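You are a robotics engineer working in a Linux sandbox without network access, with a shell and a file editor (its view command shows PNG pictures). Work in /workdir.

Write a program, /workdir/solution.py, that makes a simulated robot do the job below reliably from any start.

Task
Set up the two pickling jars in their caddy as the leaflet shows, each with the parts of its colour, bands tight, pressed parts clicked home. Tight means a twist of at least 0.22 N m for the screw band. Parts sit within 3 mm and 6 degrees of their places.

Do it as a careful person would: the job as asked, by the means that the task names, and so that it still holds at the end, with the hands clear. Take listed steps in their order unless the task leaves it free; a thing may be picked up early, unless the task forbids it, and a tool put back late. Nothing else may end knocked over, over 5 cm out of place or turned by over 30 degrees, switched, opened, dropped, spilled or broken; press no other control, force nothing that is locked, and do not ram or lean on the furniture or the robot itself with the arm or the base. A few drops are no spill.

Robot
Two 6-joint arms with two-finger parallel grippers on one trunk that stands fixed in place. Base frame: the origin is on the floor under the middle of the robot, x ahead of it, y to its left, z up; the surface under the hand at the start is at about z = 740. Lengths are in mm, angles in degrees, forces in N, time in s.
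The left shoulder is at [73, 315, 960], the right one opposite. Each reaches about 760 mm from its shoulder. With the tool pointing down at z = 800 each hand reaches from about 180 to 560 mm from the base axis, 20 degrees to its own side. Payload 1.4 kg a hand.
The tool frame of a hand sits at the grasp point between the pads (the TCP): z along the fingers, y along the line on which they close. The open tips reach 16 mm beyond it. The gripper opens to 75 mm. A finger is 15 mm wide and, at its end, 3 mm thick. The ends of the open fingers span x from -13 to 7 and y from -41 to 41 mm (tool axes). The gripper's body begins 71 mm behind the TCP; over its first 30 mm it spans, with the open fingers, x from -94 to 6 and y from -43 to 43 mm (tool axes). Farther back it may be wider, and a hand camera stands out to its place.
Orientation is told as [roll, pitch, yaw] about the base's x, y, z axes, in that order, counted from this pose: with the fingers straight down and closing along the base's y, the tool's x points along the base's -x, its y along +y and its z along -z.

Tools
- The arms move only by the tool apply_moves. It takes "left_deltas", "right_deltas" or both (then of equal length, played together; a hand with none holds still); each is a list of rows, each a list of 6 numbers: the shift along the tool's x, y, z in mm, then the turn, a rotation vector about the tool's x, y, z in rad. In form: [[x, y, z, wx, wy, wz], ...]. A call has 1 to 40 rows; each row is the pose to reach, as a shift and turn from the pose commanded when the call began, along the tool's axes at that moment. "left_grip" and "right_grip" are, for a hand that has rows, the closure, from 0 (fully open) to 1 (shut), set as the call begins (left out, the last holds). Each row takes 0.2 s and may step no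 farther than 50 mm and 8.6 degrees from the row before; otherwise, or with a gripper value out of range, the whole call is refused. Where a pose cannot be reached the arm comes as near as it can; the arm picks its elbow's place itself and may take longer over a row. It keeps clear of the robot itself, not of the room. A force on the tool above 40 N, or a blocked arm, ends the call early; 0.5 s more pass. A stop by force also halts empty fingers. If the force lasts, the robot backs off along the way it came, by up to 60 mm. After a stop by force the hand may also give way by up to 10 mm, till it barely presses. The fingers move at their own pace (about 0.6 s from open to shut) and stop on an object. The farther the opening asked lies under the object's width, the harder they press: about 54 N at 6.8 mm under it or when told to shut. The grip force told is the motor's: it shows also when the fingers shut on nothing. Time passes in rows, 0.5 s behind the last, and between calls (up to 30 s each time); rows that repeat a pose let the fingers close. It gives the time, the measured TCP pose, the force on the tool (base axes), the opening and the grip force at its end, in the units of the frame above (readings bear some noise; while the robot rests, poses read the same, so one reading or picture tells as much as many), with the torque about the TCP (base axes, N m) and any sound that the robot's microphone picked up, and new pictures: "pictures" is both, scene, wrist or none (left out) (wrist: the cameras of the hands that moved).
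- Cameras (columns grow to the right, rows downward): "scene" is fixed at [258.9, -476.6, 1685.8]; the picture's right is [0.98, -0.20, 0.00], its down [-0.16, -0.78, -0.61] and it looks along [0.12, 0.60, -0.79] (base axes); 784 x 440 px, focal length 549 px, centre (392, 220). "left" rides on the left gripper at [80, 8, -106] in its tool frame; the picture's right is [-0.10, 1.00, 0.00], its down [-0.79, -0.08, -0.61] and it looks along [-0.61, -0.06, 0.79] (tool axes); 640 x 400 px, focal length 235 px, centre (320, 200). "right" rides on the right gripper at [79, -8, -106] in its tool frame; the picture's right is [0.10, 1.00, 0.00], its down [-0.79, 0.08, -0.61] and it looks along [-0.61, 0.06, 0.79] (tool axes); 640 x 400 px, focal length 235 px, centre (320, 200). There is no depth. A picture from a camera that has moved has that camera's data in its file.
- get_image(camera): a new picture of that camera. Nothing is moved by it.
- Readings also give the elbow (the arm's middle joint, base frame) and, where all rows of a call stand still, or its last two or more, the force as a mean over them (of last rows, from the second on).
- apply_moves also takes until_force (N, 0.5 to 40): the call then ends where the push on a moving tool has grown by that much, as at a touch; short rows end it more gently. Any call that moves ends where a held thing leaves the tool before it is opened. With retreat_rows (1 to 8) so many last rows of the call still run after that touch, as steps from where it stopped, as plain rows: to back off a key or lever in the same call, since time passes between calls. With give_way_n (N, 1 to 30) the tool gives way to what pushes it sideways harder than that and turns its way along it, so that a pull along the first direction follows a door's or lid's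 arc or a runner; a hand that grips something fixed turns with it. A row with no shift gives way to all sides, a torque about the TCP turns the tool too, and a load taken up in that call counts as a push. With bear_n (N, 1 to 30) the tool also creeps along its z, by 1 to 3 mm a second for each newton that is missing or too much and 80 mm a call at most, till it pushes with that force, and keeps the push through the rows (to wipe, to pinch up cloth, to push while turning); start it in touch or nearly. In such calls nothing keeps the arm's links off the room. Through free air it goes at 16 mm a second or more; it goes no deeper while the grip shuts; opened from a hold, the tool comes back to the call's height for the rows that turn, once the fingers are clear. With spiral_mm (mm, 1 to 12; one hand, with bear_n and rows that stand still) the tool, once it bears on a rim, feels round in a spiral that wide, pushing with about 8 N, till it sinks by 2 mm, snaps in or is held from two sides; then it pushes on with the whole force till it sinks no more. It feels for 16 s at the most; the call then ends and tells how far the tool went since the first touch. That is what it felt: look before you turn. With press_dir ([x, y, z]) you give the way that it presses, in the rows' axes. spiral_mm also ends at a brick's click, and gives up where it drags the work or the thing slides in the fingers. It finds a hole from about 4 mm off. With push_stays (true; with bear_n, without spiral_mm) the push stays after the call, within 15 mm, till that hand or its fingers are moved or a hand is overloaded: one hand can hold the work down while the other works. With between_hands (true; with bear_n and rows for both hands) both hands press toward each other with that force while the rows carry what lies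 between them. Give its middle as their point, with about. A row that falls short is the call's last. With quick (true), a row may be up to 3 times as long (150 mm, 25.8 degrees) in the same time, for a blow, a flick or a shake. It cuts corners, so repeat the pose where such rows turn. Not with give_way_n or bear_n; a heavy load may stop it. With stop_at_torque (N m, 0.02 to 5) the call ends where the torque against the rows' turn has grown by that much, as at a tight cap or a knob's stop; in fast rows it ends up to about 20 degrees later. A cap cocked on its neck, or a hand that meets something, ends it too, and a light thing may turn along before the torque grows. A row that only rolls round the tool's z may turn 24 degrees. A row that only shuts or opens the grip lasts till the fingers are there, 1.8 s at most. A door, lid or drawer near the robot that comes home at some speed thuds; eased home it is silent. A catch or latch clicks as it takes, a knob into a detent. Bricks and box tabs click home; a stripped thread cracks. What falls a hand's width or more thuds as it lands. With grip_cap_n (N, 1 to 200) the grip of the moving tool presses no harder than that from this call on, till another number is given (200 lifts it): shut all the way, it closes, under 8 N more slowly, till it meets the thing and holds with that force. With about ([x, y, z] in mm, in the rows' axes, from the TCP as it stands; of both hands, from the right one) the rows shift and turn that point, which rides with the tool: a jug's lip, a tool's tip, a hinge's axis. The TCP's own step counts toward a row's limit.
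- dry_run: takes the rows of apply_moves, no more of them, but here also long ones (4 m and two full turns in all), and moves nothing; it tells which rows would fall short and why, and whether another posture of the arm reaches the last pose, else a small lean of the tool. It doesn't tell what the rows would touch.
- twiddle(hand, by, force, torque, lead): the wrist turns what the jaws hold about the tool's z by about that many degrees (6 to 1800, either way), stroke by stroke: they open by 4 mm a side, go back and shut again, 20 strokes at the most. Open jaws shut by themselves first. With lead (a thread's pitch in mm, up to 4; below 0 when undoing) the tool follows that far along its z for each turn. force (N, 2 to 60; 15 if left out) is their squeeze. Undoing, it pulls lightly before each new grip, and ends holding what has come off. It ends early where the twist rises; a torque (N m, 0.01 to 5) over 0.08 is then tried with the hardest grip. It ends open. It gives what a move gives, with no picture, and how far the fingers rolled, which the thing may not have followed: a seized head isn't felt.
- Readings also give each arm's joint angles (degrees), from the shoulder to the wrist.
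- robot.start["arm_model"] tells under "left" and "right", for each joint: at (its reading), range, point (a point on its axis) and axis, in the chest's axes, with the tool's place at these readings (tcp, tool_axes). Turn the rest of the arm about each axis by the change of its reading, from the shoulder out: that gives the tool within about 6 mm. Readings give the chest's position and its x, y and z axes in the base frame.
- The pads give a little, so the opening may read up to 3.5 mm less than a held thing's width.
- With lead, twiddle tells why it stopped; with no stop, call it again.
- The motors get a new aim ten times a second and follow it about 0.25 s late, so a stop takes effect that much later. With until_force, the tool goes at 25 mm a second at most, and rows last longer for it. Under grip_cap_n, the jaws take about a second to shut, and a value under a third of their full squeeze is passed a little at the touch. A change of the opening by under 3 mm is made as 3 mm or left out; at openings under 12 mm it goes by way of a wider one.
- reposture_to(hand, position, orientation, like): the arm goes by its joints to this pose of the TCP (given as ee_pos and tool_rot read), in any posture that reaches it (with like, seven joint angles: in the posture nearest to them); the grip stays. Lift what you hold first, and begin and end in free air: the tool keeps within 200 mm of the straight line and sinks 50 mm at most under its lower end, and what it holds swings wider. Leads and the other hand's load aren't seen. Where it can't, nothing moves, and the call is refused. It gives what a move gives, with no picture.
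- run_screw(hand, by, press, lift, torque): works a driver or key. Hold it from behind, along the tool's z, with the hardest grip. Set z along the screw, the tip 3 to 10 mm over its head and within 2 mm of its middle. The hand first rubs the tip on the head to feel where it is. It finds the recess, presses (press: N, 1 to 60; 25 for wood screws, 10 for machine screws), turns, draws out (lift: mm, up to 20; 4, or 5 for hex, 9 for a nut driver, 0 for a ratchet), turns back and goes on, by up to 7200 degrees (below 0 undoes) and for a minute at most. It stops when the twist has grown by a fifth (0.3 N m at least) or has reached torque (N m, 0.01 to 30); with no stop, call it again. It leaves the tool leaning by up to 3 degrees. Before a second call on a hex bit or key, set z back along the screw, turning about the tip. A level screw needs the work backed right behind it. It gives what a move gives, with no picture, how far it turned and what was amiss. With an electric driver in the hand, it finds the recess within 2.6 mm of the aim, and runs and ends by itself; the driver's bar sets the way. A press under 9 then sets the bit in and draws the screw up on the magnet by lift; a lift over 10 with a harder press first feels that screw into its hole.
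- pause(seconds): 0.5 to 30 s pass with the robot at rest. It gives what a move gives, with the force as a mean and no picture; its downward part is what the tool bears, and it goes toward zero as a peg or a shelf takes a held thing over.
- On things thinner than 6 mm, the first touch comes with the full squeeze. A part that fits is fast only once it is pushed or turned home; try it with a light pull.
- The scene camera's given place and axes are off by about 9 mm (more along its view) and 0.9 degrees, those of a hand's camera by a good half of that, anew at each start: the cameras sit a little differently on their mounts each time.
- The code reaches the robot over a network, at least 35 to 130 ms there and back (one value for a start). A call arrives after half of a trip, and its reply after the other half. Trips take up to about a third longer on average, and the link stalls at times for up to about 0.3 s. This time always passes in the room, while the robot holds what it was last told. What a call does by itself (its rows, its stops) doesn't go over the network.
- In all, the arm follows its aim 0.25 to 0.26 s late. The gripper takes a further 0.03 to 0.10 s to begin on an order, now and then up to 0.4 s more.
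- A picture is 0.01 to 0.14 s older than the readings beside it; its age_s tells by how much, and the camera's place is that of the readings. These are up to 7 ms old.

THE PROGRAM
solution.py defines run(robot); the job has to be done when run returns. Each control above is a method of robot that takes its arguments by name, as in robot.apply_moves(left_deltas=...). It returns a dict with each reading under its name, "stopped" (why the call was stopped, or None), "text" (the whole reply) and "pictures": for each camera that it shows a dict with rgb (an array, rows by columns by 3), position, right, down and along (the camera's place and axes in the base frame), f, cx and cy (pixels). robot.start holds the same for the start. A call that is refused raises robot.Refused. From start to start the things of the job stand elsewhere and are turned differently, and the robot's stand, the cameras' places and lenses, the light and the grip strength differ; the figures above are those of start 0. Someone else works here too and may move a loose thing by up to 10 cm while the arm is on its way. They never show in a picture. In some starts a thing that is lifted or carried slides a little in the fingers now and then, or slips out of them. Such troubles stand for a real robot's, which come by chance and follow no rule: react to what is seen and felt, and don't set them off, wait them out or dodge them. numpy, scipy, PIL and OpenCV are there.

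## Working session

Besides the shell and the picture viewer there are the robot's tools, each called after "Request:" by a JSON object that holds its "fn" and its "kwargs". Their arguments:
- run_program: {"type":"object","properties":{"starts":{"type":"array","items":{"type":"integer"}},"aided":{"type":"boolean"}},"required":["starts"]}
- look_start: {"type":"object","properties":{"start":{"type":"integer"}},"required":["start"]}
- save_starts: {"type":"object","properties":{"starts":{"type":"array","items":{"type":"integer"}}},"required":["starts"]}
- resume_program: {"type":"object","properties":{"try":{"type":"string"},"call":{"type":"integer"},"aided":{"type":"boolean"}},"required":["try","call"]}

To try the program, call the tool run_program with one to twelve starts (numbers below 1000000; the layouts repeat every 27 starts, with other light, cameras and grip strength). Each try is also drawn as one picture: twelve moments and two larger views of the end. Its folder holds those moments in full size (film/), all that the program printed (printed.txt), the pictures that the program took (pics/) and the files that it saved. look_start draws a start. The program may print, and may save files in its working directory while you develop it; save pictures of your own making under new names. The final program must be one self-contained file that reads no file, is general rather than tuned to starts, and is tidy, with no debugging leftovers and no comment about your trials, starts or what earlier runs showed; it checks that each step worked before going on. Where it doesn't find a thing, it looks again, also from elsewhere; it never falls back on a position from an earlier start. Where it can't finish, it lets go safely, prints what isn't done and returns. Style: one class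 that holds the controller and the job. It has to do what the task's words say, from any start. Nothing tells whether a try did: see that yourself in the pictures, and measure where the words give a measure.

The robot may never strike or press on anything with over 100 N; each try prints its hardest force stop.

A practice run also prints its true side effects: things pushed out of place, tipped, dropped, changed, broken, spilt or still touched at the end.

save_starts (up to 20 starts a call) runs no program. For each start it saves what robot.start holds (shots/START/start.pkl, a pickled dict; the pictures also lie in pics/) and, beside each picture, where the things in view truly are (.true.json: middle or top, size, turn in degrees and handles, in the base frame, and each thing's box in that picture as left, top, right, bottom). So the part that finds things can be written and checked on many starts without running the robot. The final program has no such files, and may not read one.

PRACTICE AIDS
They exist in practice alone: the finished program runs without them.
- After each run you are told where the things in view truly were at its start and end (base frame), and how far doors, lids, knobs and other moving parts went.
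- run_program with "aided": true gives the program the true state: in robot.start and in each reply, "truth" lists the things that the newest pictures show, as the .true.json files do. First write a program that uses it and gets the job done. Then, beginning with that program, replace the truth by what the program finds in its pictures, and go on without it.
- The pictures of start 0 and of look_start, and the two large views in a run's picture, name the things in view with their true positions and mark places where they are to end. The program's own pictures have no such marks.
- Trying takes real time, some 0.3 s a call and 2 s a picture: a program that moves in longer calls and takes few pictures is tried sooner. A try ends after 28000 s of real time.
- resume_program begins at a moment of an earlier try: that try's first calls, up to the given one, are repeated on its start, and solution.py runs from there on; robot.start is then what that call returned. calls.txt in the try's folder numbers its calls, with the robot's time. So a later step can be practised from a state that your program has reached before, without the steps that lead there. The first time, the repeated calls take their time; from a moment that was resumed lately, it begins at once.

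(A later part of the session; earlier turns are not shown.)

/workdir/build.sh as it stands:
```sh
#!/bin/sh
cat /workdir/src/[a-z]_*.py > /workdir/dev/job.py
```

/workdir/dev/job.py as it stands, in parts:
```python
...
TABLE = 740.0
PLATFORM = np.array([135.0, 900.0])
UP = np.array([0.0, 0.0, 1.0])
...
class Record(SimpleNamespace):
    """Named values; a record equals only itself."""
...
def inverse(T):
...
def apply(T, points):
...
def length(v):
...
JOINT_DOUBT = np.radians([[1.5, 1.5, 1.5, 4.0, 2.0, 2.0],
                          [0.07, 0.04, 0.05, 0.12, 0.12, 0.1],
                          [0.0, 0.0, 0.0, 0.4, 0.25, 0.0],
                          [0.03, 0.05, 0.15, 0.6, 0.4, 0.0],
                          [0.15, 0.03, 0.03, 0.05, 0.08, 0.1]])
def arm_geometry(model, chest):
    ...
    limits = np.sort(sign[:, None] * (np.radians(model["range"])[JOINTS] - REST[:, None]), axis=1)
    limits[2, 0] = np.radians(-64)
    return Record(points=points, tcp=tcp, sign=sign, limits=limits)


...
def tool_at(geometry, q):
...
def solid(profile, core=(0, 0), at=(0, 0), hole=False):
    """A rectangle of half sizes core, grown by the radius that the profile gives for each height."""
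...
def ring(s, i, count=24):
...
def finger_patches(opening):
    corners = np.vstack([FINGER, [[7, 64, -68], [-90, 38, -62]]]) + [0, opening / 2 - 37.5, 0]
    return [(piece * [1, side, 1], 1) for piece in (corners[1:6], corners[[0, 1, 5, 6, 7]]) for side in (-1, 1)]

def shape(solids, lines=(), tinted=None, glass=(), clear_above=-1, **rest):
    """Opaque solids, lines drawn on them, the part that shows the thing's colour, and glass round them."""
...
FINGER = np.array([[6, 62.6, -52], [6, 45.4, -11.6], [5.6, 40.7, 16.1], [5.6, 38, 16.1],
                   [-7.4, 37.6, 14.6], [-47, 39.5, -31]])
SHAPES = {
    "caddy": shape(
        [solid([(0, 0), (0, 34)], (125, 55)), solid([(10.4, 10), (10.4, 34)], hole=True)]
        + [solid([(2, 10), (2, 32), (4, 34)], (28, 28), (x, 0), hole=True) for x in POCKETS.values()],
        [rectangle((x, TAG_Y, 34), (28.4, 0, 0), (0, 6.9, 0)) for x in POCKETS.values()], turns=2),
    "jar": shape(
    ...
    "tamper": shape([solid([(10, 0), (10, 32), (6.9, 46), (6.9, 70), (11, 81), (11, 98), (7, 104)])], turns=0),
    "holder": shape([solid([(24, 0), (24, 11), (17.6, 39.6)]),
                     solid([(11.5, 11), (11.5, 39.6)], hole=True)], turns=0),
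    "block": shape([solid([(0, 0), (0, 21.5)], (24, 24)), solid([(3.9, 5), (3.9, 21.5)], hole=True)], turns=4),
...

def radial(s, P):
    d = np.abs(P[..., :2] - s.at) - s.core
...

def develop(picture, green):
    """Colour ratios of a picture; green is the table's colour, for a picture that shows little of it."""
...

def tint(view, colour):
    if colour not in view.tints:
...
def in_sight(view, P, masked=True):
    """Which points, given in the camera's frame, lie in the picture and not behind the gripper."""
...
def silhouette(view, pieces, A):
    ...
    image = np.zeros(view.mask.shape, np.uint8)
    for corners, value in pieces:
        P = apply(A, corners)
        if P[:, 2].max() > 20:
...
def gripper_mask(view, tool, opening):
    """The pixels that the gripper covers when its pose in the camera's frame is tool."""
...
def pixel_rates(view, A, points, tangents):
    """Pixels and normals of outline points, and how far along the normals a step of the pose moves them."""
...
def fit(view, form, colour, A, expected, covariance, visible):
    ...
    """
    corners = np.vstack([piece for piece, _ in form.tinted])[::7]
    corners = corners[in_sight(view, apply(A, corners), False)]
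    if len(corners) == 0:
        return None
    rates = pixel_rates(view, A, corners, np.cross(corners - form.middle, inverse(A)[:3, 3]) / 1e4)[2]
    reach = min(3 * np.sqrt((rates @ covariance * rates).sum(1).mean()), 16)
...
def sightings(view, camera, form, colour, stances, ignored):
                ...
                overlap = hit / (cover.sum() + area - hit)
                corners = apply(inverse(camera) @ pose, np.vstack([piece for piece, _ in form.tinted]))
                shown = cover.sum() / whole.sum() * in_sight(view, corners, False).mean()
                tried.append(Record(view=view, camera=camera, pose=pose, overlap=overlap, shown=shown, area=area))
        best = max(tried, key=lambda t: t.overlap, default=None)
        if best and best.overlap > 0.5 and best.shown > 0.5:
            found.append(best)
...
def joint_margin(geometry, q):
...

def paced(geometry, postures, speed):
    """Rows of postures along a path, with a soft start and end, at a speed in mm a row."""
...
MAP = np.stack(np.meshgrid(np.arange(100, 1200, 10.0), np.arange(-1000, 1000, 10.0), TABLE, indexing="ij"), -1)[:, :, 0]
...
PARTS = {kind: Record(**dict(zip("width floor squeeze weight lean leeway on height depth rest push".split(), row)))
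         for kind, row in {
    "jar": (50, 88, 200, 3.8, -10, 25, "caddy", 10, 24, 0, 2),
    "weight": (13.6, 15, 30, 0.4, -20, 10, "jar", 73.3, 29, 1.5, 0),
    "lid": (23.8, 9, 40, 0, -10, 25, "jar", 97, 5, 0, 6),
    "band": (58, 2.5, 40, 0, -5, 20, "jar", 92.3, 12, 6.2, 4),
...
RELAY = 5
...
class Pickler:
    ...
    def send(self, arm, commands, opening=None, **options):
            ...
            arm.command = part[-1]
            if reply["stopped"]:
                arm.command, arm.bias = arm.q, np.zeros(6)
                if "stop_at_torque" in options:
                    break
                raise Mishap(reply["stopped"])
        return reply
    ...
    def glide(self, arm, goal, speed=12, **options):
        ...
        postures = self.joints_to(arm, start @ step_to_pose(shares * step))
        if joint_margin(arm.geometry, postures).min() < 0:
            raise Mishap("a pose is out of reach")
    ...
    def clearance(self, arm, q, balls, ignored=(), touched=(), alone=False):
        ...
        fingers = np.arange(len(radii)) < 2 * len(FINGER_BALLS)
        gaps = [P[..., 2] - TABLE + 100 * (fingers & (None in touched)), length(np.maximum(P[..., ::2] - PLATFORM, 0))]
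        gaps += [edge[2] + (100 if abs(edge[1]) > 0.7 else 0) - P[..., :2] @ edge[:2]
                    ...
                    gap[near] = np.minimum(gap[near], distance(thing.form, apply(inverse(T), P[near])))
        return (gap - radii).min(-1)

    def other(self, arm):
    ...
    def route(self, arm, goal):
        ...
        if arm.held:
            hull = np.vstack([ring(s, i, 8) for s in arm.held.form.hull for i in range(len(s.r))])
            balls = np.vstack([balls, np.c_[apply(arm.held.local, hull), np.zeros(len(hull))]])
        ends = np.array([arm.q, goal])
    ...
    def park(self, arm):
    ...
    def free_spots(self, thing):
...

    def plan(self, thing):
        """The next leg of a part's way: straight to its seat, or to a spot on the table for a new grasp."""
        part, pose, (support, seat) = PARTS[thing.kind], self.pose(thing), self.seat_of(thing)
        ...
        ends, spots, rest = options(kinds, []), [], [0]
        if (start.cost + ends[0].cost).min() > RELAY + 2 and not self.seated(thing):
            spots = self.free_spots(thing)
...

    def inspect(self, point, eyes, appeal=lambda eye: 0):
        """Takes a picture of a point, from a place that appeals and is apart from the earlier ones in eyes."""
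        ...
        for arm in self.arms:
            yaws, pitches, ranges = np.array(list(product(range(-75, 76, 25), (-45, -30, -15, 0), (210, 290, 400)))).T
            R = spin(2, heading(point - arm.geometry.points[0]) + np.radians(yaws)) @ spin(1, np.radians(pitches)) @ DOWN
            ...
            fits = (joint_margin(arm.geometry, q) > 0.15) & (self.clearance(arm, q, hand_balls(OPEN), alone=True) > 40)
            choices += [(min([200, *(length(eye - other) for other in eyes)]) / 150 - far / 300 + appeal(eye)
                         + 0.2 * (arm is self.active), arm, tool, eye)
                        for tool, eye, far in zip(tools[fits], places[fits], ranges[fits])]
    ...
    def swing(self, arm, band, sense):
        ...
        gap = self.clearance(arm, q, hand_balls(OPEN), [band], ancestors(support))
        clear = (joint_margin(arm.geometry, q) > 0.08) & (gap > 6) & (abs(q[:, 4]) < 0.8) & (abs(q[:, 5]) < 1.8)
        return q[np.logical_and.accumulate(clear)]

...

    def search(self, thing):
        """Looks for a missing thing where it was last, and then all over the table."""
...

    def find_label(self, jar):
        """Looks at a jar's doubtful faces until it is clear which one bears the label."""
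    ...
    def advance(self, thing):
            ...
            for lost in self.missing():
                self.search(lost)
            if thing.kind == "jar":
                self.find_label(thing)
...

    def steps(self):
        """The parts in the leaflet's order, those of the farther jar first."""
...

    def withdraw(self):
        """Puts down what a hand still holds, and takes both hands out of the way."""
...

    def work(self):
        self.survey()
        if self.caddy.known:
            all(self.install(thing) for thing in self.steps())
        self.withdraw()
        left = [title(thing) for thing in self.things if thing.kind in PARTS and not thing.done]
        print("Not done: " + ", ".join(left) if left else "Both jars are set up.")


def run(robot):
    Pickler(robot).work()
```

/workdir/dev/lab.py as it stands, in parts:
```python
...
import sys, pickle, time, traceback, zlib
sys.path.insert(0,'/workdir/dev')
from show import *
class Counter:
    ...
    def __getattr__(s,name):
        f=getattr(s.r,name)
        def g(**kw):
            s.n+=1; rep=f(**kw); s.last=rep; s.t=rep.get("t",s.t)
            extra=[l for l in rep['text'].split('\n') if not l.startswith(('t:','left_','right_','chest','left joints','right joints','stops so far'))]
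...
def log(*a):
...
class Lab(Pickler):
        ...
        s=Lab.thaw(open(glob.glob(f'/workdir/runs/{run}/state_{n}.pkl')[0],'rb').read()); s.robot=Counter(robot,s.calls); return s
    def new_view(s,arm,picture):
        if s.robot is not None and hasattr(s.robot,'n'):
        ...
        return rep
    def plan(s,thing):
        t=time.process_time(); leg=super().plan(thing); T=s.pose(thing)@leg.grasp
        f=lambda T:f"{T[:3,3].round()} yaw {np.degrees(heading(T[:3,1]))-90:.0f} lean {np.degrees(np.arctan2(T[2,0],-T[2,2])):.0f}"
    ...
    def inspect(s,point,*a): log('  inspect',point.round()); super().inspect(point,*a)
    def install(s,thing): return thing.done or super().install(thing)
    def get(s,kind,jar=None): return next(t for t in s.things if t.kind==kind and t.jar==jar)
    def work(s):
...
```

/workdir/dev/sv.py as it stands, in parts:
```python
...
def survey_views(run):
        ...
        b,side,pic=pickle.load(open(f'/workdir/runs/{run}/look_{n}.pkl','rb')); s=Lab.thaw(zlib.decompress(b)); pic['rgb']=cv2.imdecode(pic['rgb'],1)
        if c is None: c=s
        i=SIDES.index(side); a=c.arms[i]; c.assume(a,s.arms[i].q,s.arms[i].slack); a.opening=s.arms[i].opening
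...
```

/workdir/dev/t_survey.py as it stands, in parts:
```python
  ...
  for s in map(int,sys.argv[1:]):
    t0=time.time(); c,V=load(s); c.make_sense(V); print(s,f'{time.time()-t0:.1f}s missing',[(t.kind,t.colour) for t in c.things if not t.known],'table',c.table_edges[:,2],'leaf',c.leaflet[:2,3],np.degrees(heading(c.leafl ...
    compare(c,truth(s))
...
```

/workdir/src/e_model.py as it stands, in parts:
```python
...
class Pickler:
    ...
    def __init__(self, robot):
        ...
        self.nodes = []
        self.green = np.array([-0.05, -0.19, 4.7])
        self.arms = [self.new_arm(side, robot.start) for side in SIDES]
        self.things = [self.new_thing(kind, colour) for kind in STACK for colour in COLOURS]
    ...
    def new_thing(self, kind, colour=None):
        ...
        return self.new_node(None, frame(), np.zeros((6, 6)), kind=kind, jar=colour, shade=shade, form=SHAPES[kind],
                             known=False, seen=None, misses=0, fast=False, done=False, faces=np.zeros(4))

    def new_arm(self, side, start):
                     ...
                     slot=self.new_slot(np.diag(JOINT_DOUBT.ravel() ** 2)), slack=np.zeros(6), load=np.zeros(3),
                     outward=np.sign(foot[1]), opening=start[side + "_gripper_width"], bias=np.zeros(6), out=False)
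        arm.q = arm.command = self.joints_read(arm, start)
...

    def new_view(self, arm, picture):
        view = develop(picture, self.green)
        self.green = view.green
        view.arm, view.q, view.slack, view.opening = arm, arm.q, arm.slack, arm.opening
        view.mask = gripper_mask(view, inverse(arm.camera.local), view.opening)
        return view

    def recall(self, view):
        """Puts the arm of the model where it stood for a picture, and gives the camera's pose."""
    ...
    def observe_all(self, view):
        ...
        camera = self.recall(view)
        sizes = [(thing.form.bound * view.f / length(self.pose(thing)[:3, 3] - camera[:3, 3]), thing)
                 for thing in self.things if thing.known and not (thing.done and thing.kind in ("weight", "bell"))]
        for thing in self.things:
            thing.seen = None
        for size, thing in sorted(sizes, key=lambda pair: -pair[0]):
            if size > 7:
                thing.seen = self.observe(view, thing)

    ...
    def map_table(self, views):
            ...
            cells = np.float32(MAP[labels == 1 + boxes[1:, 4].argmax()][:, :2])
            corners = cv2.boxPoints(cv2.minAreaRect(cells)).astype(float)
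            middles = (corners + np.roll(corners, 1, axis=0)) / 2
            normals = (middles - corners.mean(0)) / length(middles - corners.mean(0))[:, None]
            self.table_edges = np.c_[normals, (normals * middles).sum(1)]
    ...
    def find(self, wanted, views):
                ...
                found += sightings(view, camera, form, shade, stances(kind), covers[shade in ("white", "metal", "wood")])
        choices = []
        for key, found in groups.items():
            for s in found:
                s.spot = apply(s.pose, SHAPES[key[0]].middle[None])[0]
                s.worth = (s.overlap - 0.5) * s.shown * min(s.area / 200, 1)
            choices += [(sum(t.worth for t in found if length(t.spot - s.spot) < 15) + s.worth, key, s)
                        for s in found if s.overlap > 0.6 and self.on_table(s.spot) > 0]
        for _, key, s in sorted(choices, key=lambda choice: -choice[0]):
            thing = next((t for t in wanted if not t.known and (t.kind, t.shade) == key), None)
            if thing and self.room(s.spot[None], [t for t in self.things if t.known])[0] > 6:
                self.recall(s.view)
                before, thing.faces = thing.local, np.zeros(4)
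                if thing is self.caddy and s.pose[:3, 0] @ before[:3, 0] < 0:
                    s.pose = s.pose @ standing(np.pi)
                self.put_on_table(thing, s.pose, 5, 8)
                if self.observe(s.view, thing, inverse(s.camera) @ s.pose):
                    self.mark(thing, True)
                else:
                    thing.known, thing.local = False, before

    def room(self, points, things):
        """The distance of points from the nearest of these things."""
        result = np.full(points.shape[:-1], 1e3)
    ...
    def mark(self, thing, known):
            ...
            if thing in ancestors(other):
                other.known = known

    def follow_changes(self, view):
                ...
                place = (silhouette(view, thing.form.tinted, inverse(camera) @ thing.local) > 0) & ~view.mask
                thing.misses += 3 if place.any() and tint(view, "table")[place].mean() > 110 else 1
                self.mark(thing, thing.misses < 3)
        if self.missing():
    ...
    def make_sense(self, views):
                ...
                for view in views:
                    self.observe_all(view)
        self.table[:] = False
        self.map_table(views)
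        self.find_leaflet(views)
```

View /workdir/v/a.png

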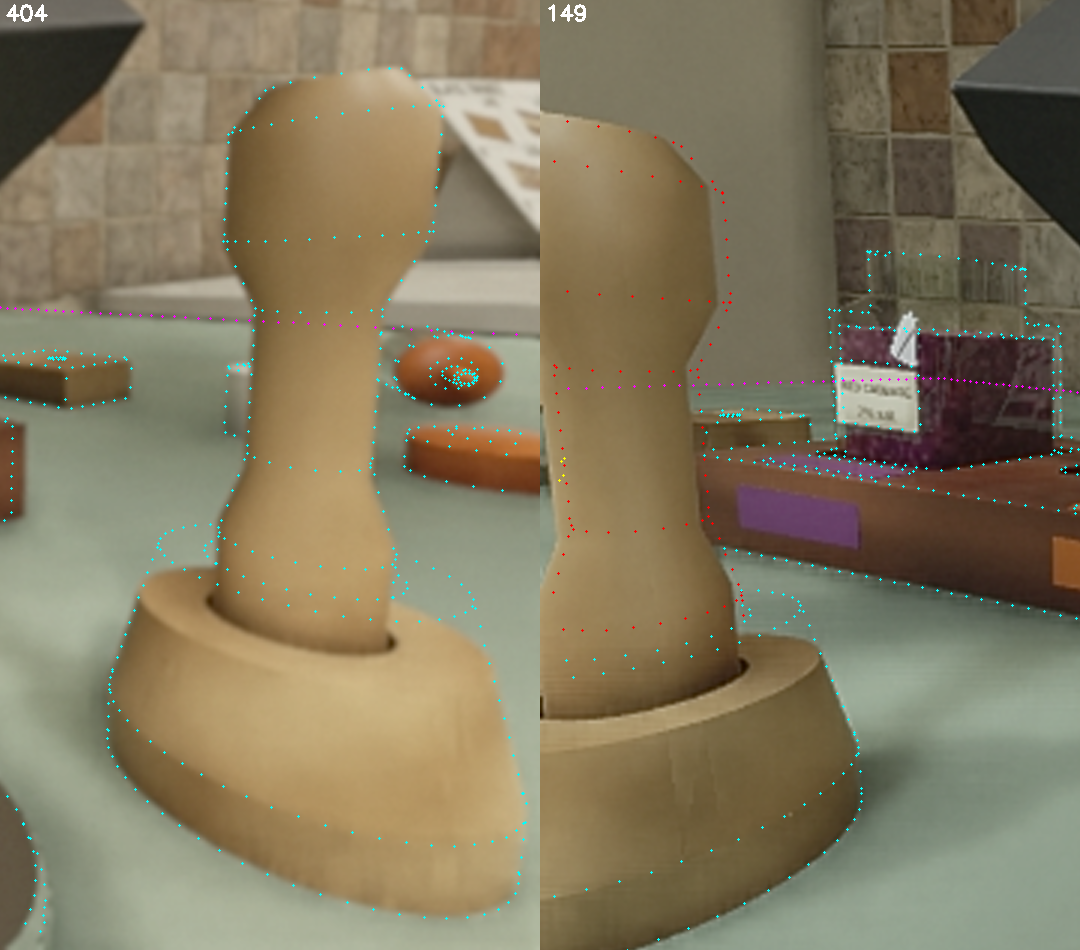

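```bash
cd /workdir; cp -r src /tmp/src_021; python - <<'E'
import re
def sub(f,a,b,n=1):
    s=open(f'/workdir/src/{f}.py').read(); assert s.count(a)>=1,(f,a); assert n==0 or s.count(a)==n,(f,a,s.count(a)); open(f'/workdir/src/{f}.py','w').write(s.replace(a,b))
open('/workdir/dev/ed.py','w').write('''def sub(f,a,b,n=1):
    s=open(f'/workdir/src/{f}.py').read(); assert s.count(a)>=1,(f,a); assert n==0 or s.count(a)==n,(f,a,s.count(a)); open(f'/workdir/src/{f}.py','w').write(s.replace(a,b))
def between(f,a,b,new):
    s=open(f'/workdir/src/{f}.py').read(); i=s.index(a); j=s.index(b,i+1) if b else len(s); open(f'/workdir/src/{f}.py','w').write(s[:i]+new+s[j:])
''')
import sys; sys.path.insert(0,'/workdir/dev')
from ed import *
sub('a_head','PLATFORM = np.array([135.0, 900.0])','TRUNK = np.array([135.0, 420.0, 1000.0])')
sub('a_head','limits[2, 0] = np.radians(-64)','limits[2:4, 0] = np.radians([-64, -165])')
sub('b_shapes','''shape([solid([(24, 0), (24, 11), (17.6, 39.6)]),
                     solid([(11.5, 11), (11.5, 39.6)], hole=True)], turns=0)''','shape([solid([(24, 0), (24, 11), (19.7, 30)]), solid([(11, 11), (11, 30)], hole=True)], turns=0)')
between('c_vision','def develop','def tint','''def develop(view, green):
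    """Gives a view its colour ratios, counted from the table's colour nearby; returns the table's mean colour."""
    logs = np.log(cv2.GaussianBlur(view.rgb.astype(np.float32), (0, 0), 0.7) + 4)
    ratios = np.dstack([logs[..., 0] - logs[..., 1], logs[..., 2] - logs[..., 1], logs.mean(2)])
    lit = ~view.mask & (view.rgb[..., 1] > 35)
    table = lit & (ratios[..., 0] < green[0] + 0.04) & (abs(ratios[..., 1] - green[1]) < 0.2)
    if table.sum() > 4000:
        green = np.median(ratios[table], axis=0)
    ratios -= green
    for _ in range(3):
        table = lit & (ratios[..., 0] < 0.035) & (abs(ratios[..., 1]) < 0.2)
        small = cv2.resize(np.dstack([ratios * table[..., None], table]).astype(np.float32), None,
                           fx=0.125, fy=0.125, interpolation=cv2.INTER_AREA)
        small = cv2.GaussianBlur(small, (0, 0), 2.5)
        ratios -= cv2.resize(small[..., :3] / (small[..., 3:] + 0.1), table.shape[::-1])
    view.ratios, view.tints = ratios.astype(np.float16), {}
    return green


''')
between('e_model','    def new_view','    def recall','''    def new_view(self, arm, picture):
        view = Record(arm=arm, q=arm.q, slack=arm.slack, opening=arm.opening, rgb=picture["rgb"], f=picture["f"],
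                      centre=np.array([picture["cx"], picture["cy"]]) - 0.5, mask=np.zeros(picture["rgb"].shape[:2], bool))
        view.mask = gripper_mask(view, inverse(arm.camera.local), view.opening)
        self.green = develop(view, self.green)
        return view

''')
sub('c_vision','if best and best.overlap > 0.5 and best.shown > 0.5:','if best and best.overlap > 0.3 and best.shown > 0.5:')
E
./build.sh; cd dev; cat > t2.py <<'E'
from lab import *
from sv import survey_views
c,views=survey_views(sys.argv[1]); ims=[]
for i in map(int,sys.argv[2:]):
    v=views[i]; ims+=[v.rgb[::-1,::-1],np.dstack([tint(v,'table'),tint(v,'purple'),tint(v,'white')])[::-1,::-1,[1,0,2]]]
sheet(ims,4)
E
python t2.py 021_start1 1 2 3 10 11 7
```

```text
(no output)
```

View /workdir/v/a.png

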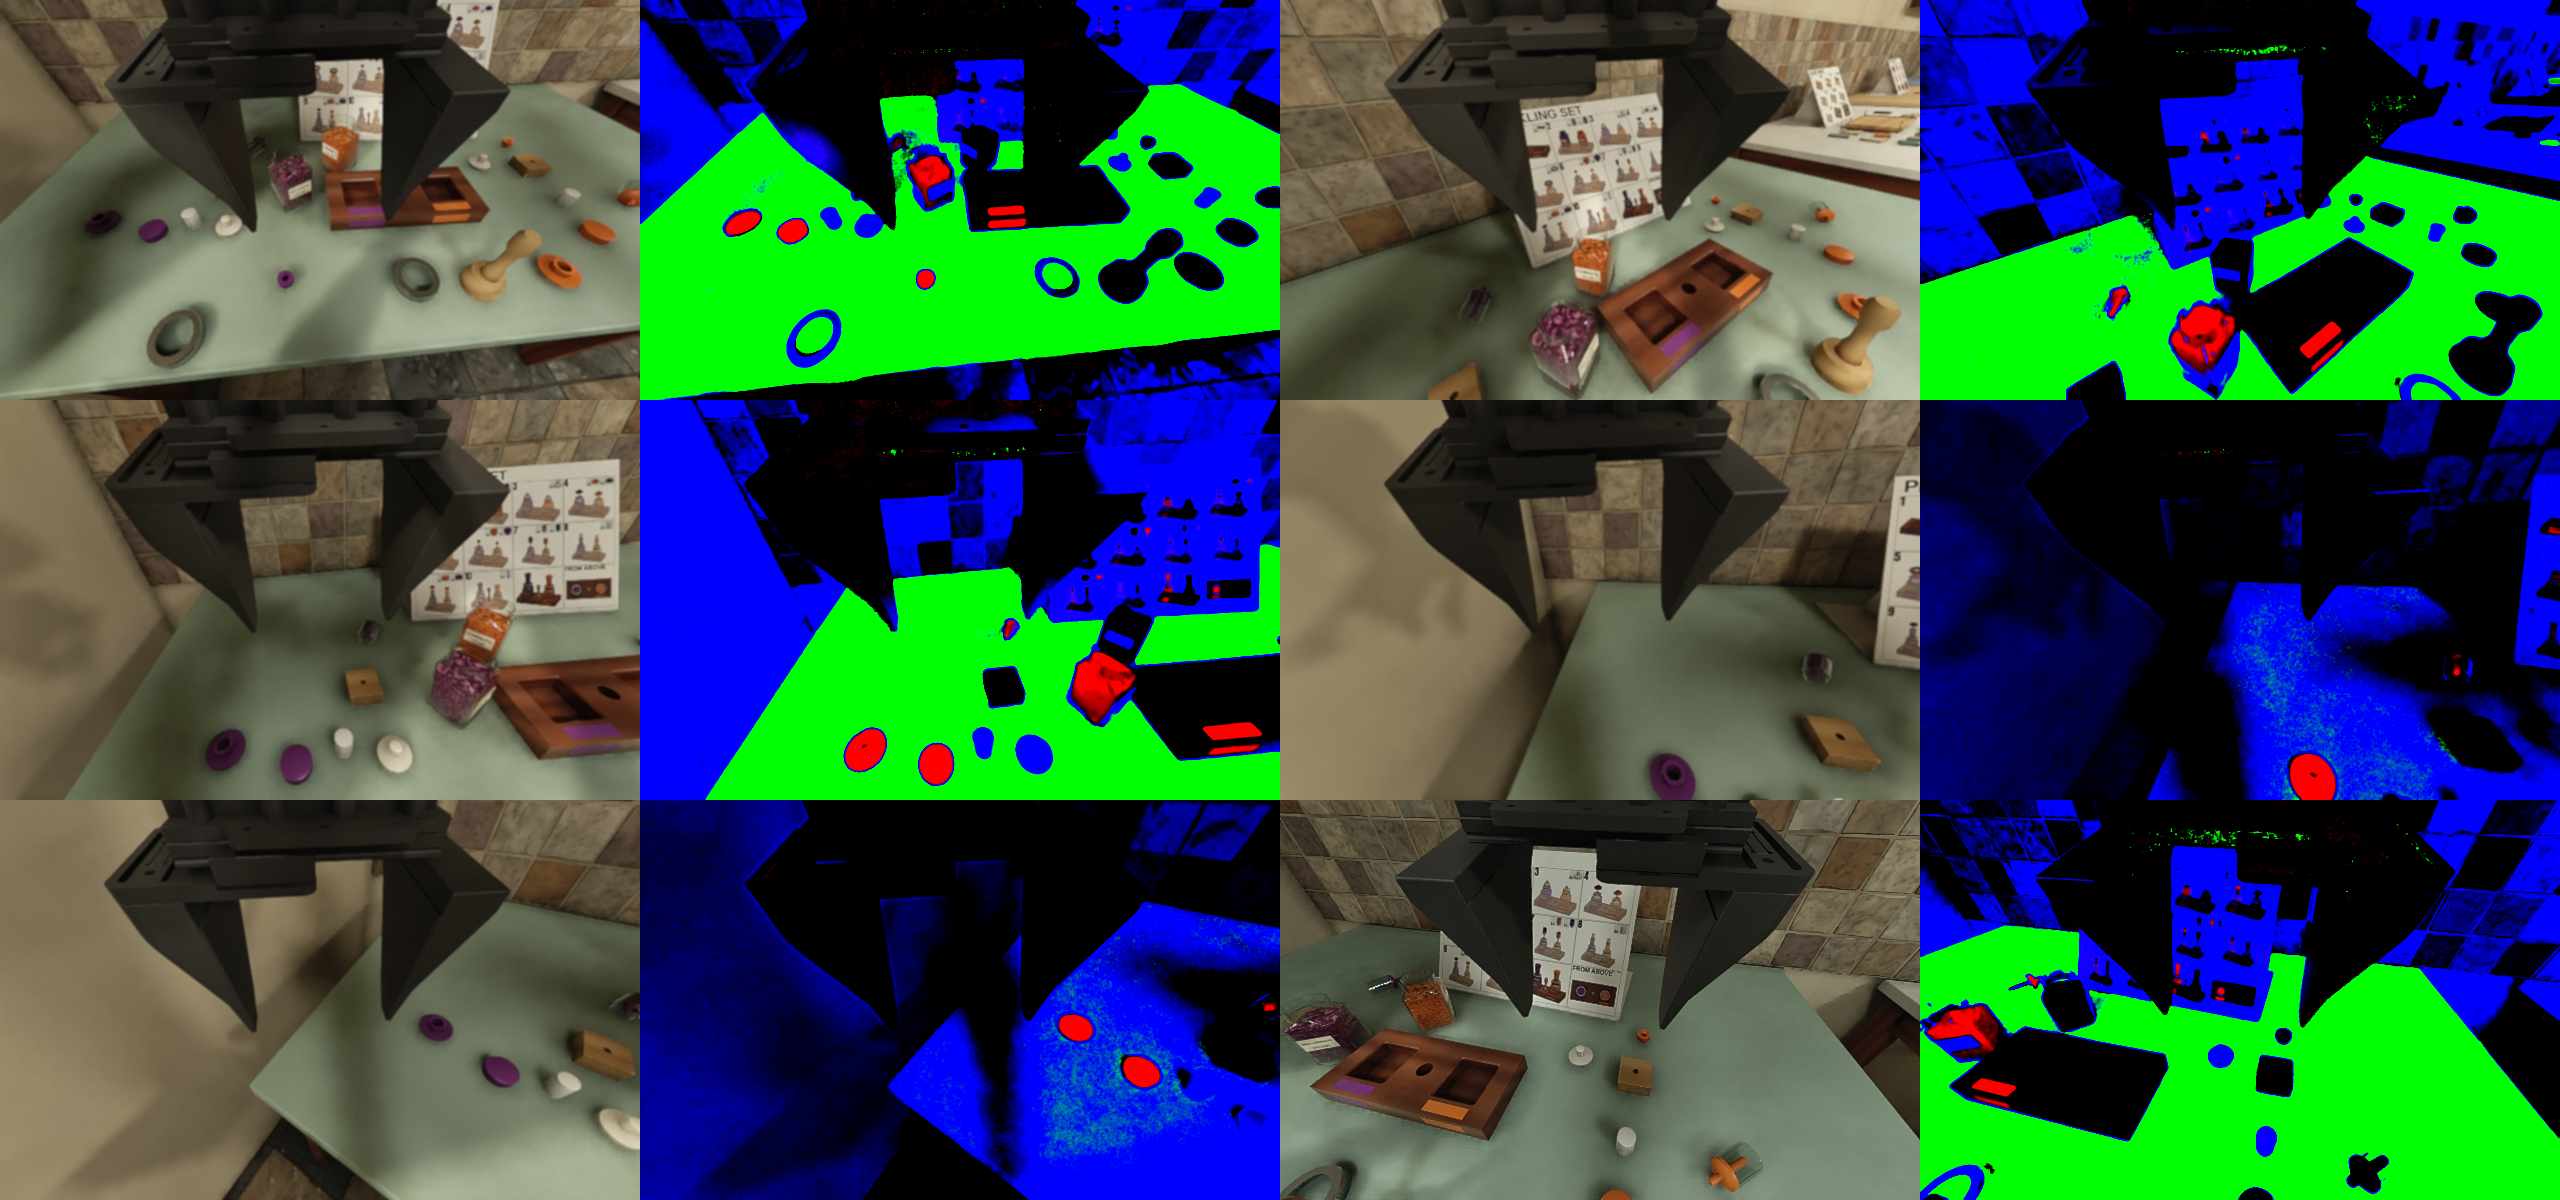

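```bash
cd /workdir; python - <<'E'
import cv2,numpy as np,glob
R=[]
for f in sorted(glob.glob('shots/*/pics/000_[lr]*.png')):
    rgb=cv2.imread(f)[...,::-1]; L=np.log(cv2.GaussianBlur(rgb.astype(np.float32),(0,0),.7)+4); r=L[...,0]-L[...,1]; b=L[...,2]-L[...,1]; lit=rgb[...,1]>70
    p=np.percentile(r[lit],4); t=lit&(r<p+.04); R.append((p,np.median(r[t]),np.median(b[t]),t.mean()))
R=np.array(R); np.set_printoptions(precision=2,suppress=True,linewidth=200); print(np.percentile(R,[0,5,25,50,75,95,100],axis=0))
E
```

```text
[[-0.14 -0.13 -0.25  0.17]
 [-0.1  -0.09 -0.23  0.22]
 [-0.07 -0.06 -0.2   0.29]
 [-0.06 -0.05 -0.18  0.37]
 [-0.04 -0.03 -0.17  0.42]
 [-0.01 -0.   -0.14  0.47]
 [ 0.01  0.02 -0.12  0.5 ]]
```

```bash
cd /workdir; python - <<'E'
import sys; sys.path.insert(0,'/workdir/dev')
from ed import *
sub('c_vision','''    table = lit & (ratios[..., 0] < green[0] + 0.04) & (abs(ratios[..., 1] - green[1]) < 0.2)
''','''    greenest = np.percentile(np.minimum(ratios[..., 0], np.where(lit, green[0] + 0.05, 1)) + ~lit, 3)
    table = lit & (ratios[..., 0] < greenest + 0.05) & (abs(ratios[..., 1] - green[1]) < 0.2)
''')
sub('c_vision','np.percentile(np.minimum(ratios[..., 0], np.where(lit, green[0] + 0.05, 1)) + ~lit, 3)','min(np.percentile(ratios[..., 0] + ~lit, 3), green[0] + 0.05)')
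sub('e_model','''        self.green = np.array([-0.05, -0.19, 4.7])\n''','')
sub('e_model','self.green = develop(view, self.green)','arm.green = develop(view, arm.green)')
sub('e_model','bias=np.zeros(6), out=False)','bias=np.zeros(6), out=False,\n                     green=np.array([0.0, -0.18, 4.7]))')
sub('e_model','known=False, seen=None, misses=0,','known=False, sought=False, seen=None, misses=0,')
between('e_model','        choices = []\n        for key, found','    def room','''        choices = []
        for key, found in groups.items():
            for s in found:
                s.spot = apply(s.pose, SHAPES[key[0]].middle[None])[0]
                s.worth = (s.overlap - 0.3) ** 2 * s.shown * min(s.area / 200, 1)
            choices += [(s.overlap > 0.6, sum(t.worth for t in found if length(t.spot - s.spot) < 15) + s.worth, key, s)
                        for s in found if (s.overlap > 0.6 or key[0] == "airlock") and self.on_table(s.spot) > 0]
        for *_, key, s in sorted(choices, key=lambda choice: choice[:2], reverse=True):
            thing = next((t for t in wanted if not t.known and (t.kind, t.shade) == key), None)
            room = self.room(np.vstack([s.spot, apply(s.pose, corners(SHAPES[key[0]]))]), [t for t in self.things if t.known])
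            if thing and room[0] > 6 and room.min() > -4:
                self.recall(s.view)
                before, thing.faces = thing.local if thing.local[2, 3] else s.pose, np.zeros(4)
                if thing is self.caddy and s.pose[:3, 0] @ before[:3, 0] < 0:
                    s.pose = s.pose @ standing(np.pi)
                self.put_on_table(thing, s.pose, 5, 8)
                if self.observe(s.view, thing, inverse(s.camera) @ s.pose):
                    self.mark(thing, True)
                else:
                    thing.known, thing.local = False, before

''')
sub('b_shapes','def radial(s, P):','''def corners(form):
    return np.vstack([ring(s, i, 8) for s in form.hull for i in range(len(s.r))])


def radial(s, P):''')
sub('c_vision','''    corners = np.vstack([piece for piece, _ in form.tinted])[::7]
    corners = corners[in_sight(view, apply(A, corners), False)]
    if len(corners) == 0:
        return None
    rates = pixel_rates(view, A, corners, np.cross(corners - form.middle, inverse(A)[:3, 3]) / 1e4)[2]''','''    points = np.vstack([piece for piece, _ in form.tinted])[::7]
    points = points[in_sight(view, apply(A, points), False)]
    if len(points) == 0:
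        return None
    rates = pixel_rates(view, A, points, np.cross(points - form.middle, inverse(A)[:3, 3]) / 1e4)[2]''')
sub('c_vision','''                corners = apply(inverse(camera) @ pose, np.vstack([piece for piece, _ in form.tinted]))
                shown = cover.sum() / whole.sum() * in_sight(view, corners, False).mean()''','''                framed = in_sight(view, apply(inverse(camera) @ pose, corners(form)), False)
                shown = cover.sum() / whole.sum() * framed.mean()''')
sub('d_hand','''    corners = np.vstack([FINGER''','''    points = np.vstack([FINGER''',0) if 0 else None
sub('b_shapes','''    corners = np.vstack([FINGER, [[7, 64, -68], [-90, 38, -62]]]) + [0, opening / 2 - 37.5, 0]
    return [(piece * [1, side, 1], 1) for piece in (corners[1:6], corners[[0, 1, 5, 6, 7]]) for side in (-1, 1)]''','''    points = np.vstack([FINGER, [[7, 64, -68], [-90, 38, -62]]]) + [0, opening / 2 - 37.5, 0]
    return [(piece * [1, side, 1], 1) for piece in (points[1:6], points[[0, 1, 5, 6, 7]]) for side in (-1, 1)]''')
sub('c_vision','''    for corners, value in pieces:
        P = apply(A, corners)''','''    for points, value in pieces:
        P = apply(A, points)''')
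sub('e_model','''            corners = cv2.boxPoints(cv2.minAreaRect(cells)).astype(float)
            middles = (corners + np.roll(corners, 1, axis=0)) / 2
            normals = (middles - corners.mean(0)) / length(middles - corners.mean(0))[:, None]''','''            box = cv2.boxPoints(cv2.minAreaRect(cells)).astype(float)
            middles = (box + np.roll(box, 1, axis=0)) / 2
            normals = (middles - box.mean(0)) / length(middles - box.mean(0))[:, None]''')
sub('e_model','''        sizes = [(thing.form.bound * view.f / length(self.pose(thing)[:3, 3] - camera[:3, 3]), thing)
                 for thing in self.things if thing.known and not (thing.done and thing.kind in ("weight", "bell"))]
        for thing in self.things:
            thing.seen = None
        for size, thing in sorted(sizes, key=lambda pair: -pair[0]):
            if size > 7:
                thing.seen = self.observe(view, thing)''','''        for thing in self.things:
            thing.seen, thing.size = None, thing.form.bound * view.f / length(self.pose(thing)[:3, 3] - camera[:3, 3])
        for thing in sorted(self.things, key=lambda thing: -thing.size):
            if thing.known and thing.size > 7 and not (thing.done and thing.kind in ("weight", "bell")):
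                thing.seen = self.observe(view, thing)''')
sub('e_model','''                other.known = known
''','''                other.known, other.sought = known, False
''')
sub('e_model','''                thing.misses += 3 if place.any() and tint(view, "table")[place].mean() > 110 else 1
                self.mark(thing, thing.misses < 3)''','''                bare = place.sum() > 40 and tint(view, "table")[place].mean() > 150
                thing.misses += 3 if bare else thing.size > 25 and thing.fitted.coloured < 0.4
                self.mark(thing, thing.misses < 3)''')
sub('f_move','''            if reply["stopped"]:
                arm.command, arm.bias = arm.q, np.zeros(6)
                if "stop_at_torque" in options:
                    break
                raise Mishap(reply["stopped"])''','''            if reply["stopped"] or "out of reach" in reply["text"]:
                arm.command, arm.bias = arm.q, np.zeros(6)
                if reply["stopped"] and "stop_at_torque" in options:
                    break
                raise Mishap(reply["stopped"] or "the arm can't get there")''')
sub('f_move','if joint_margin(arm.geometry, postures).min() < 0:','if joint_margin(arm.geometry, postures).min() < min(joint_margin(arm.geometry, arm.q), 0) - 0.01:')
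sub('f_move','''        self.observe_all(view)
        self.follow_changes(view)''','''        self.observe_all(view)
        if sum(thing.size * (1 if thing.seen else -1) for thing in self.things if thing.seen is not None) < 0:
            drift = np.arange(6, 12) + arm.slot.start
            self.covariance[drift, drift] += (8 * JOINT_DOUBT[1]) ** 2
            self.observe_all(view)
        self.follow_changes(view)''')
sub('f_move','''        gaps = [P[..., 2] - TABLE + 100 * (fingers & (None in touched)), length(np.maximum(P[..., ::2] - PLATFORM, 0))]''','''        gaps = [P[..., 2] - TABLE + 100 * (fingers & (None in touched))]''')
sub('f_move','''        return (gap - radii).min(-1)''','''        return np.minimum((gap - radii).min(-1), trunk_gap(arm.geometry, q, balls))''')
sub('d_hand','def paced(','''def trunk_gap(geometry, q, balls):
    """How far the hand stays from the zone that the robot keeps clear round its trunk."""
    P = abs(apply(tool_at(geometry, q), balls[:, :3]))
    return (length(np.maximum(P - TRUNK, 0)) - balls[:, 3]).min(-1) - 32


def paced(''')
sub('f_move','''            hull = np.vstack([ring(s, i, 8) for s in arm.held.form.hull for i in range(len(s.r))])
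            balls = np.vstack([balls, np.c_[apply(arm.held.local, hull), np.zeros(len(hull))]])''','''            balls = np.vstack([balls, np.pad(apply(arm.held.local, corners(arm.held.form)), ((0, 0), (0, 1)))])''')
sub('g_plan','appeal=lambda eye: 0):','appeal=None):')
sub('g_plan','(-45, -30, -15, 0), (210, 290, 400)','range(-45, 16, 15), (230, 300, 400)')
sub('g_plan','''            choices += [(min([200, *(length(eye - other) for other in eyes)]) / 150 - far / 300 + appeal(eye)
                         + 0.2 * (arm is self.active), arm, tool, eye)''','''            choices += [(min([200, *(length(eye - other) for other in eyes)]) / 150 - far / 400 + 0.2 * (arm is self.active)
                         + (appeal(eye) if appeal else 2 * (eye - point)[2] / far), arm, tool, eye)''')
between('i_job','    def search','    def find_label','''    def search(self, thing, everywhere):
        """Looks for a missing thing where it was last, and then, if asked, all over the table."""
        cells = MAP[20:51:30, 10::22].reshape(-1, 3)
        cells = sorted(cells[self.on_table(cells) > 0], key=lambda cell: -cell[1] * self.active.outward)
        last = [thing.local[:3, 3]] * 3 if thing.local[2, 3] else []
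        eyes = []
        for point in last + cells * (everywhere or not last):
            if not thing.known:
                self.inspect(point, eyes)
        thing.sought = True

''')
sub('i_job','''                self.search(lost)
''','''                if lost in ancestors(thing) + [self.caddy] or not lost.sought:
                    self.search(lost, lost in ancestors(thing) + [self.caddy])
''')
sub('h_work','''        clear = (joint_margin(arm.geometry, q) > 0.08) & (gap > 6) & (abs(q[:, 4]) < 0.8) & (abs(q[:, 5]) < 1.8)
        return q[np.logical_and.accumulate(clear)]''','''        spare = np.min([joint_margin(arm.geometry, q) - 0.08, (gap - 6) / 200, 0.8 - abs(q[:, 4]), 1.8 - abs(q[:, 5])], axis=0)
        return q[np.logical_and.accumulate((spare > 0) | (np.diff(spare, append=-9) > 0.001) & (gap > 2))]''')
E
./build.sh; cd dev; sed -i 's/(t.kind,t.colour)/(t.kind,t.jar)/' t_survey.py; sed -i "s/        if c is None: c=s/        if c is None:\n            c=s\n            for a in c.arms: a.green=np.array([0,-.18,4.7])\n            for t in c.things: t.sought=False/" sv.py; python t_survey.py 0 28 29 30 31 32; python sv.py 021_start4;  python sv.py 021_start1
```

```text
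0 12.6s missing [] table [-210.  470.  930.  870.] leaf [639.65 120.08] 8.0
  shift 5.9 rot 0.29 rms 1.87 max 4.0 cabbage jar; jar.cad 0 cab.jar 89[-4.0, 0.0, 0.0, 4.0] car.jar -90[0.0, 2.0, -4.0, -4.0] pur.air -0
28 12.5s missing [] table [-270.  730.  990.  620.] leaf [ 695.95 -106.07] -6.0
  shift 5.8 rot 0.49 rms 1.78 max 2.9 float bell; jar.cad -0 cab.jar 93[-3.1, 0.0, -4.0, 4.0] car.jar -178[0.0, 0.0, 4.0, -4.0] pur.air 1
29 11.8s missing [] table [-220.  480.  940.  870.] leaf [679.88 179.67] 13.0
  shift 2.8 rot 0.23 rms 1.59 max 2.8 purple jar lid; jar.cad 0 cab.jar 180[0.0, 0.0, 4.0, -4.0] car.jar 92[0.0, -4.0, -4.0, 4.0] pur.air -0
30 12.1s missing [] table [ 484.41 -302.43  876.39 1035.38] leaf [ 769.92 -219.42] 2.0
  shift 8.5 rot -0.99 rms 2.90 max 4.7 purple airlock; jar.cad 0 cab.jar -90[0.0, -0.0, -4.0, -3.5] car.jar 91[0.0, 0.0, -4.0, 4.0] pur.air -2
31 12.2s missing [] table [ 681.67 -214.78  677.01  937.52] leaf [679.3  -8.6] 15.0
  shift 8.0 rot -0.91 rms 2.59 max 4.5 float bell; jar.cad 1 cab.jar -89[-2.0, 0.0, -4.0, -4.0] car.jar 179[0.0, -4.0, 4.0, -4.0] pur.air 1
32 11.4s missing [] table [ 640. -220.  720.  940.] leaf [649.76 -64.73] 2.0
  shift 12.3 rot -0.50 rms 2.16 max 3.5 float bell; jar.cad 0 cab.jar -3[4.0, 0.0, -2.0, -4.0] car.jar 89[0.0, -4.0, 0.0, 0.0] pur.air -0
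  shift 19.6 rot -0.25 rms 3.20 max 5.3 purple airlock; jar.cad 1 cab.jar -90[-2.0, 0.0, -4.0, -4.0] car.jar 180[0.0, -4.0, 4.0, -3.1] pur.air -2
[] p.jar[335. 263.] o.jar[ 358. -301.] p.weight[301.  -4.] o.weight[ 247. -208.] p.lid[535. 200.] o.lid[305. 118.] p.band[385. 397.] o.band[ 252. -404.] p.grommet[331.  49.] o.grommet[ 338. -176.] p.airlock[458. 375.] o.airlock[ 462. -187.] p.bell[ 561. -397.] o.bell[277. 188.] p.cap[237. 266.] o.cap[ 335. -445.] .caddy[434.   7.] .tamper[ 292. -115.] .holder[ 292. -115.] .block[485. 305.] .block[ 488. -302.]
  shift 8.5 rot 0.56 rms 3.09 max 5.5 purple jar lid; jar.cad -0 cab.jar 92[-2.7, 0.0, -4.0, 4.0] car.jar -178[0.0, 0.0, 4.0, -4.0] pur.air 1
[] p.jar[526. 129.] o.jar[620.  31.] p.weight[ 583. -263.] o.weight[470. 237.] p.lid[502. 449.] o.lid[ 343. -235.] p.band[351. -33.] o.band[311. 269.] p.grommet[366. 143.] o.grommet[ 643. -364.] p.airlock[714. 194.] o.airlock[ 439. -442.] p.bell[ 463. -348.] o.bell[486. 297.] p.cap[473. 357.] o.cap[ 396. -346.] .caddy[497. -56.] .tamper[ 337. -118.] .holder[ 337. -117.] .block[ 560. -354.] .block[566. 253.]
```

```bash
cd /workdir; python - <<'E'
import sys; sys.path.insert(0,'/workdir/dev')
from ed import *
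sub('g_plan','''    def plan(self, thing):
        """The next leg of a part's way: straight to its seat, or to a spot on the table for a new grasp."""''','''    def plan(self, thing, away=False):
        """The next leg of a part's way: to its seat, or to a spot on the table, for a new grasp or to put it away."""''')
sub('g_plan','''        if (start.cost + ends[0].cost).min() > RELAY + 2 and not self.seated(thing):''','''        if away:
            spots = self.free_spots(thing)
            ends, rest = options(kinds, spots), [np.inf] + [0] * len(spots)
        elif (start.cost + ends[0].cost).min() > RELAY + 2 and not self.seated(thing):''')
between('i_job','    def install','    def steps','''    def persist(self, label, action, finished, attempts):
        """Repeats an action until it is finished, and recovers from each mishap on the way."""
        troubled = False
        for _ in range(attempts):
            try:
                if troubled:
                    troubled = False
                    self.recover()
                if finished():
                    break
                action()
            except (Mishap, self.robot.Refused) as mishap:
                print(f"{label}: {mishap}")
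                troubled = True

    def put_away(self, arm):
        leg = self.plan(arm.held, away=True)
        self.set_down(arm, leg.spot, leg.tool)

    def install(self, thing):
        """Works on a part until it is home; one that won't get there is put down."""
        self.persist(title(thing), lambda: self.advance(thing), lambda: thing.done, 14)
        arm = self.active
        self.persist(title(thing), lambda: self.put_away(arm), lambda: not arm.held, 4)

''')
between('i_job','    def withdraw','def run','''    def work(self):
        self.persist("survey", self.survey, lambda: self.caddy.known, 3)
        stuck = set()
        for thing in self.steps() if self.caddy.known else ():
            if thing.jar not in stuck and not self.active.held:
                self.install(thing)
                stuck |= set() if thing.done else {thing.jar}
        self.persist("withdrawing", lambda: self.park(self.active), lambda: not self.active.out, 4)
        left = [title(thing) for thing in self.things if thing.kind in PARTS and not thing.done]
        print("Not done: " + ", ".join(left) if left else "Both jars are set up.")


''')
s=open('/workdir/dev/lab.py').read()
s=s.replace("def plan(s,thing):","def plan(s,thing,away=False):").replace("super().plan(thing)","super().plan(thing,away)")
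s=s.replace("    def install(s,thing): return thing.done or super().install(thing)\n","")
s=s.replace("def g(**kw):\n            s.n+=1; rep=f(**kw);","def g(**kw):\n            s.n+=1; rep=f(**kw);")
open('/workdir/dev/lab.py','w').write(s)
E
./build.sh; cat > solution.py <<'E'
import sys; sys.path.insert(0,'/workdir/dev')
from lab import *
def run(robot):
    Lab(Counter(robot)).work()
E
cat > dev/sum.sh <<'E'
#!/bin/sh
# sum.sh RUN : mishaps and oddities of each start
for d in /workdir/runs/$1_start*; do echo "#### $(basename $d) $(tail -2 $d/log.txt | tr '\n' ' ') | $(tail -1 $d/printed.txt)"; grep -E 'MISHAP|LOST|FOUND|out of reach|stopped|survey missing \[.[^]]|heard.*(thud|crack)' $d/log.txt | sed -E 's/^ +look ([0-9]+):.*((LOST|FOUND).*)/  look \1 \2/; s/ table \[.*//; s/; the commanded pose is now the measured one//' | cut -c1-${2:-170} | head -${3:-25}; done
E
chmod +x dev/sum.sh; free -m
```

```text
               total        used        free      shared  buff/cache   available
Mem:            3984         353        3393          13         461        3630
Swap:              0           0           0
```

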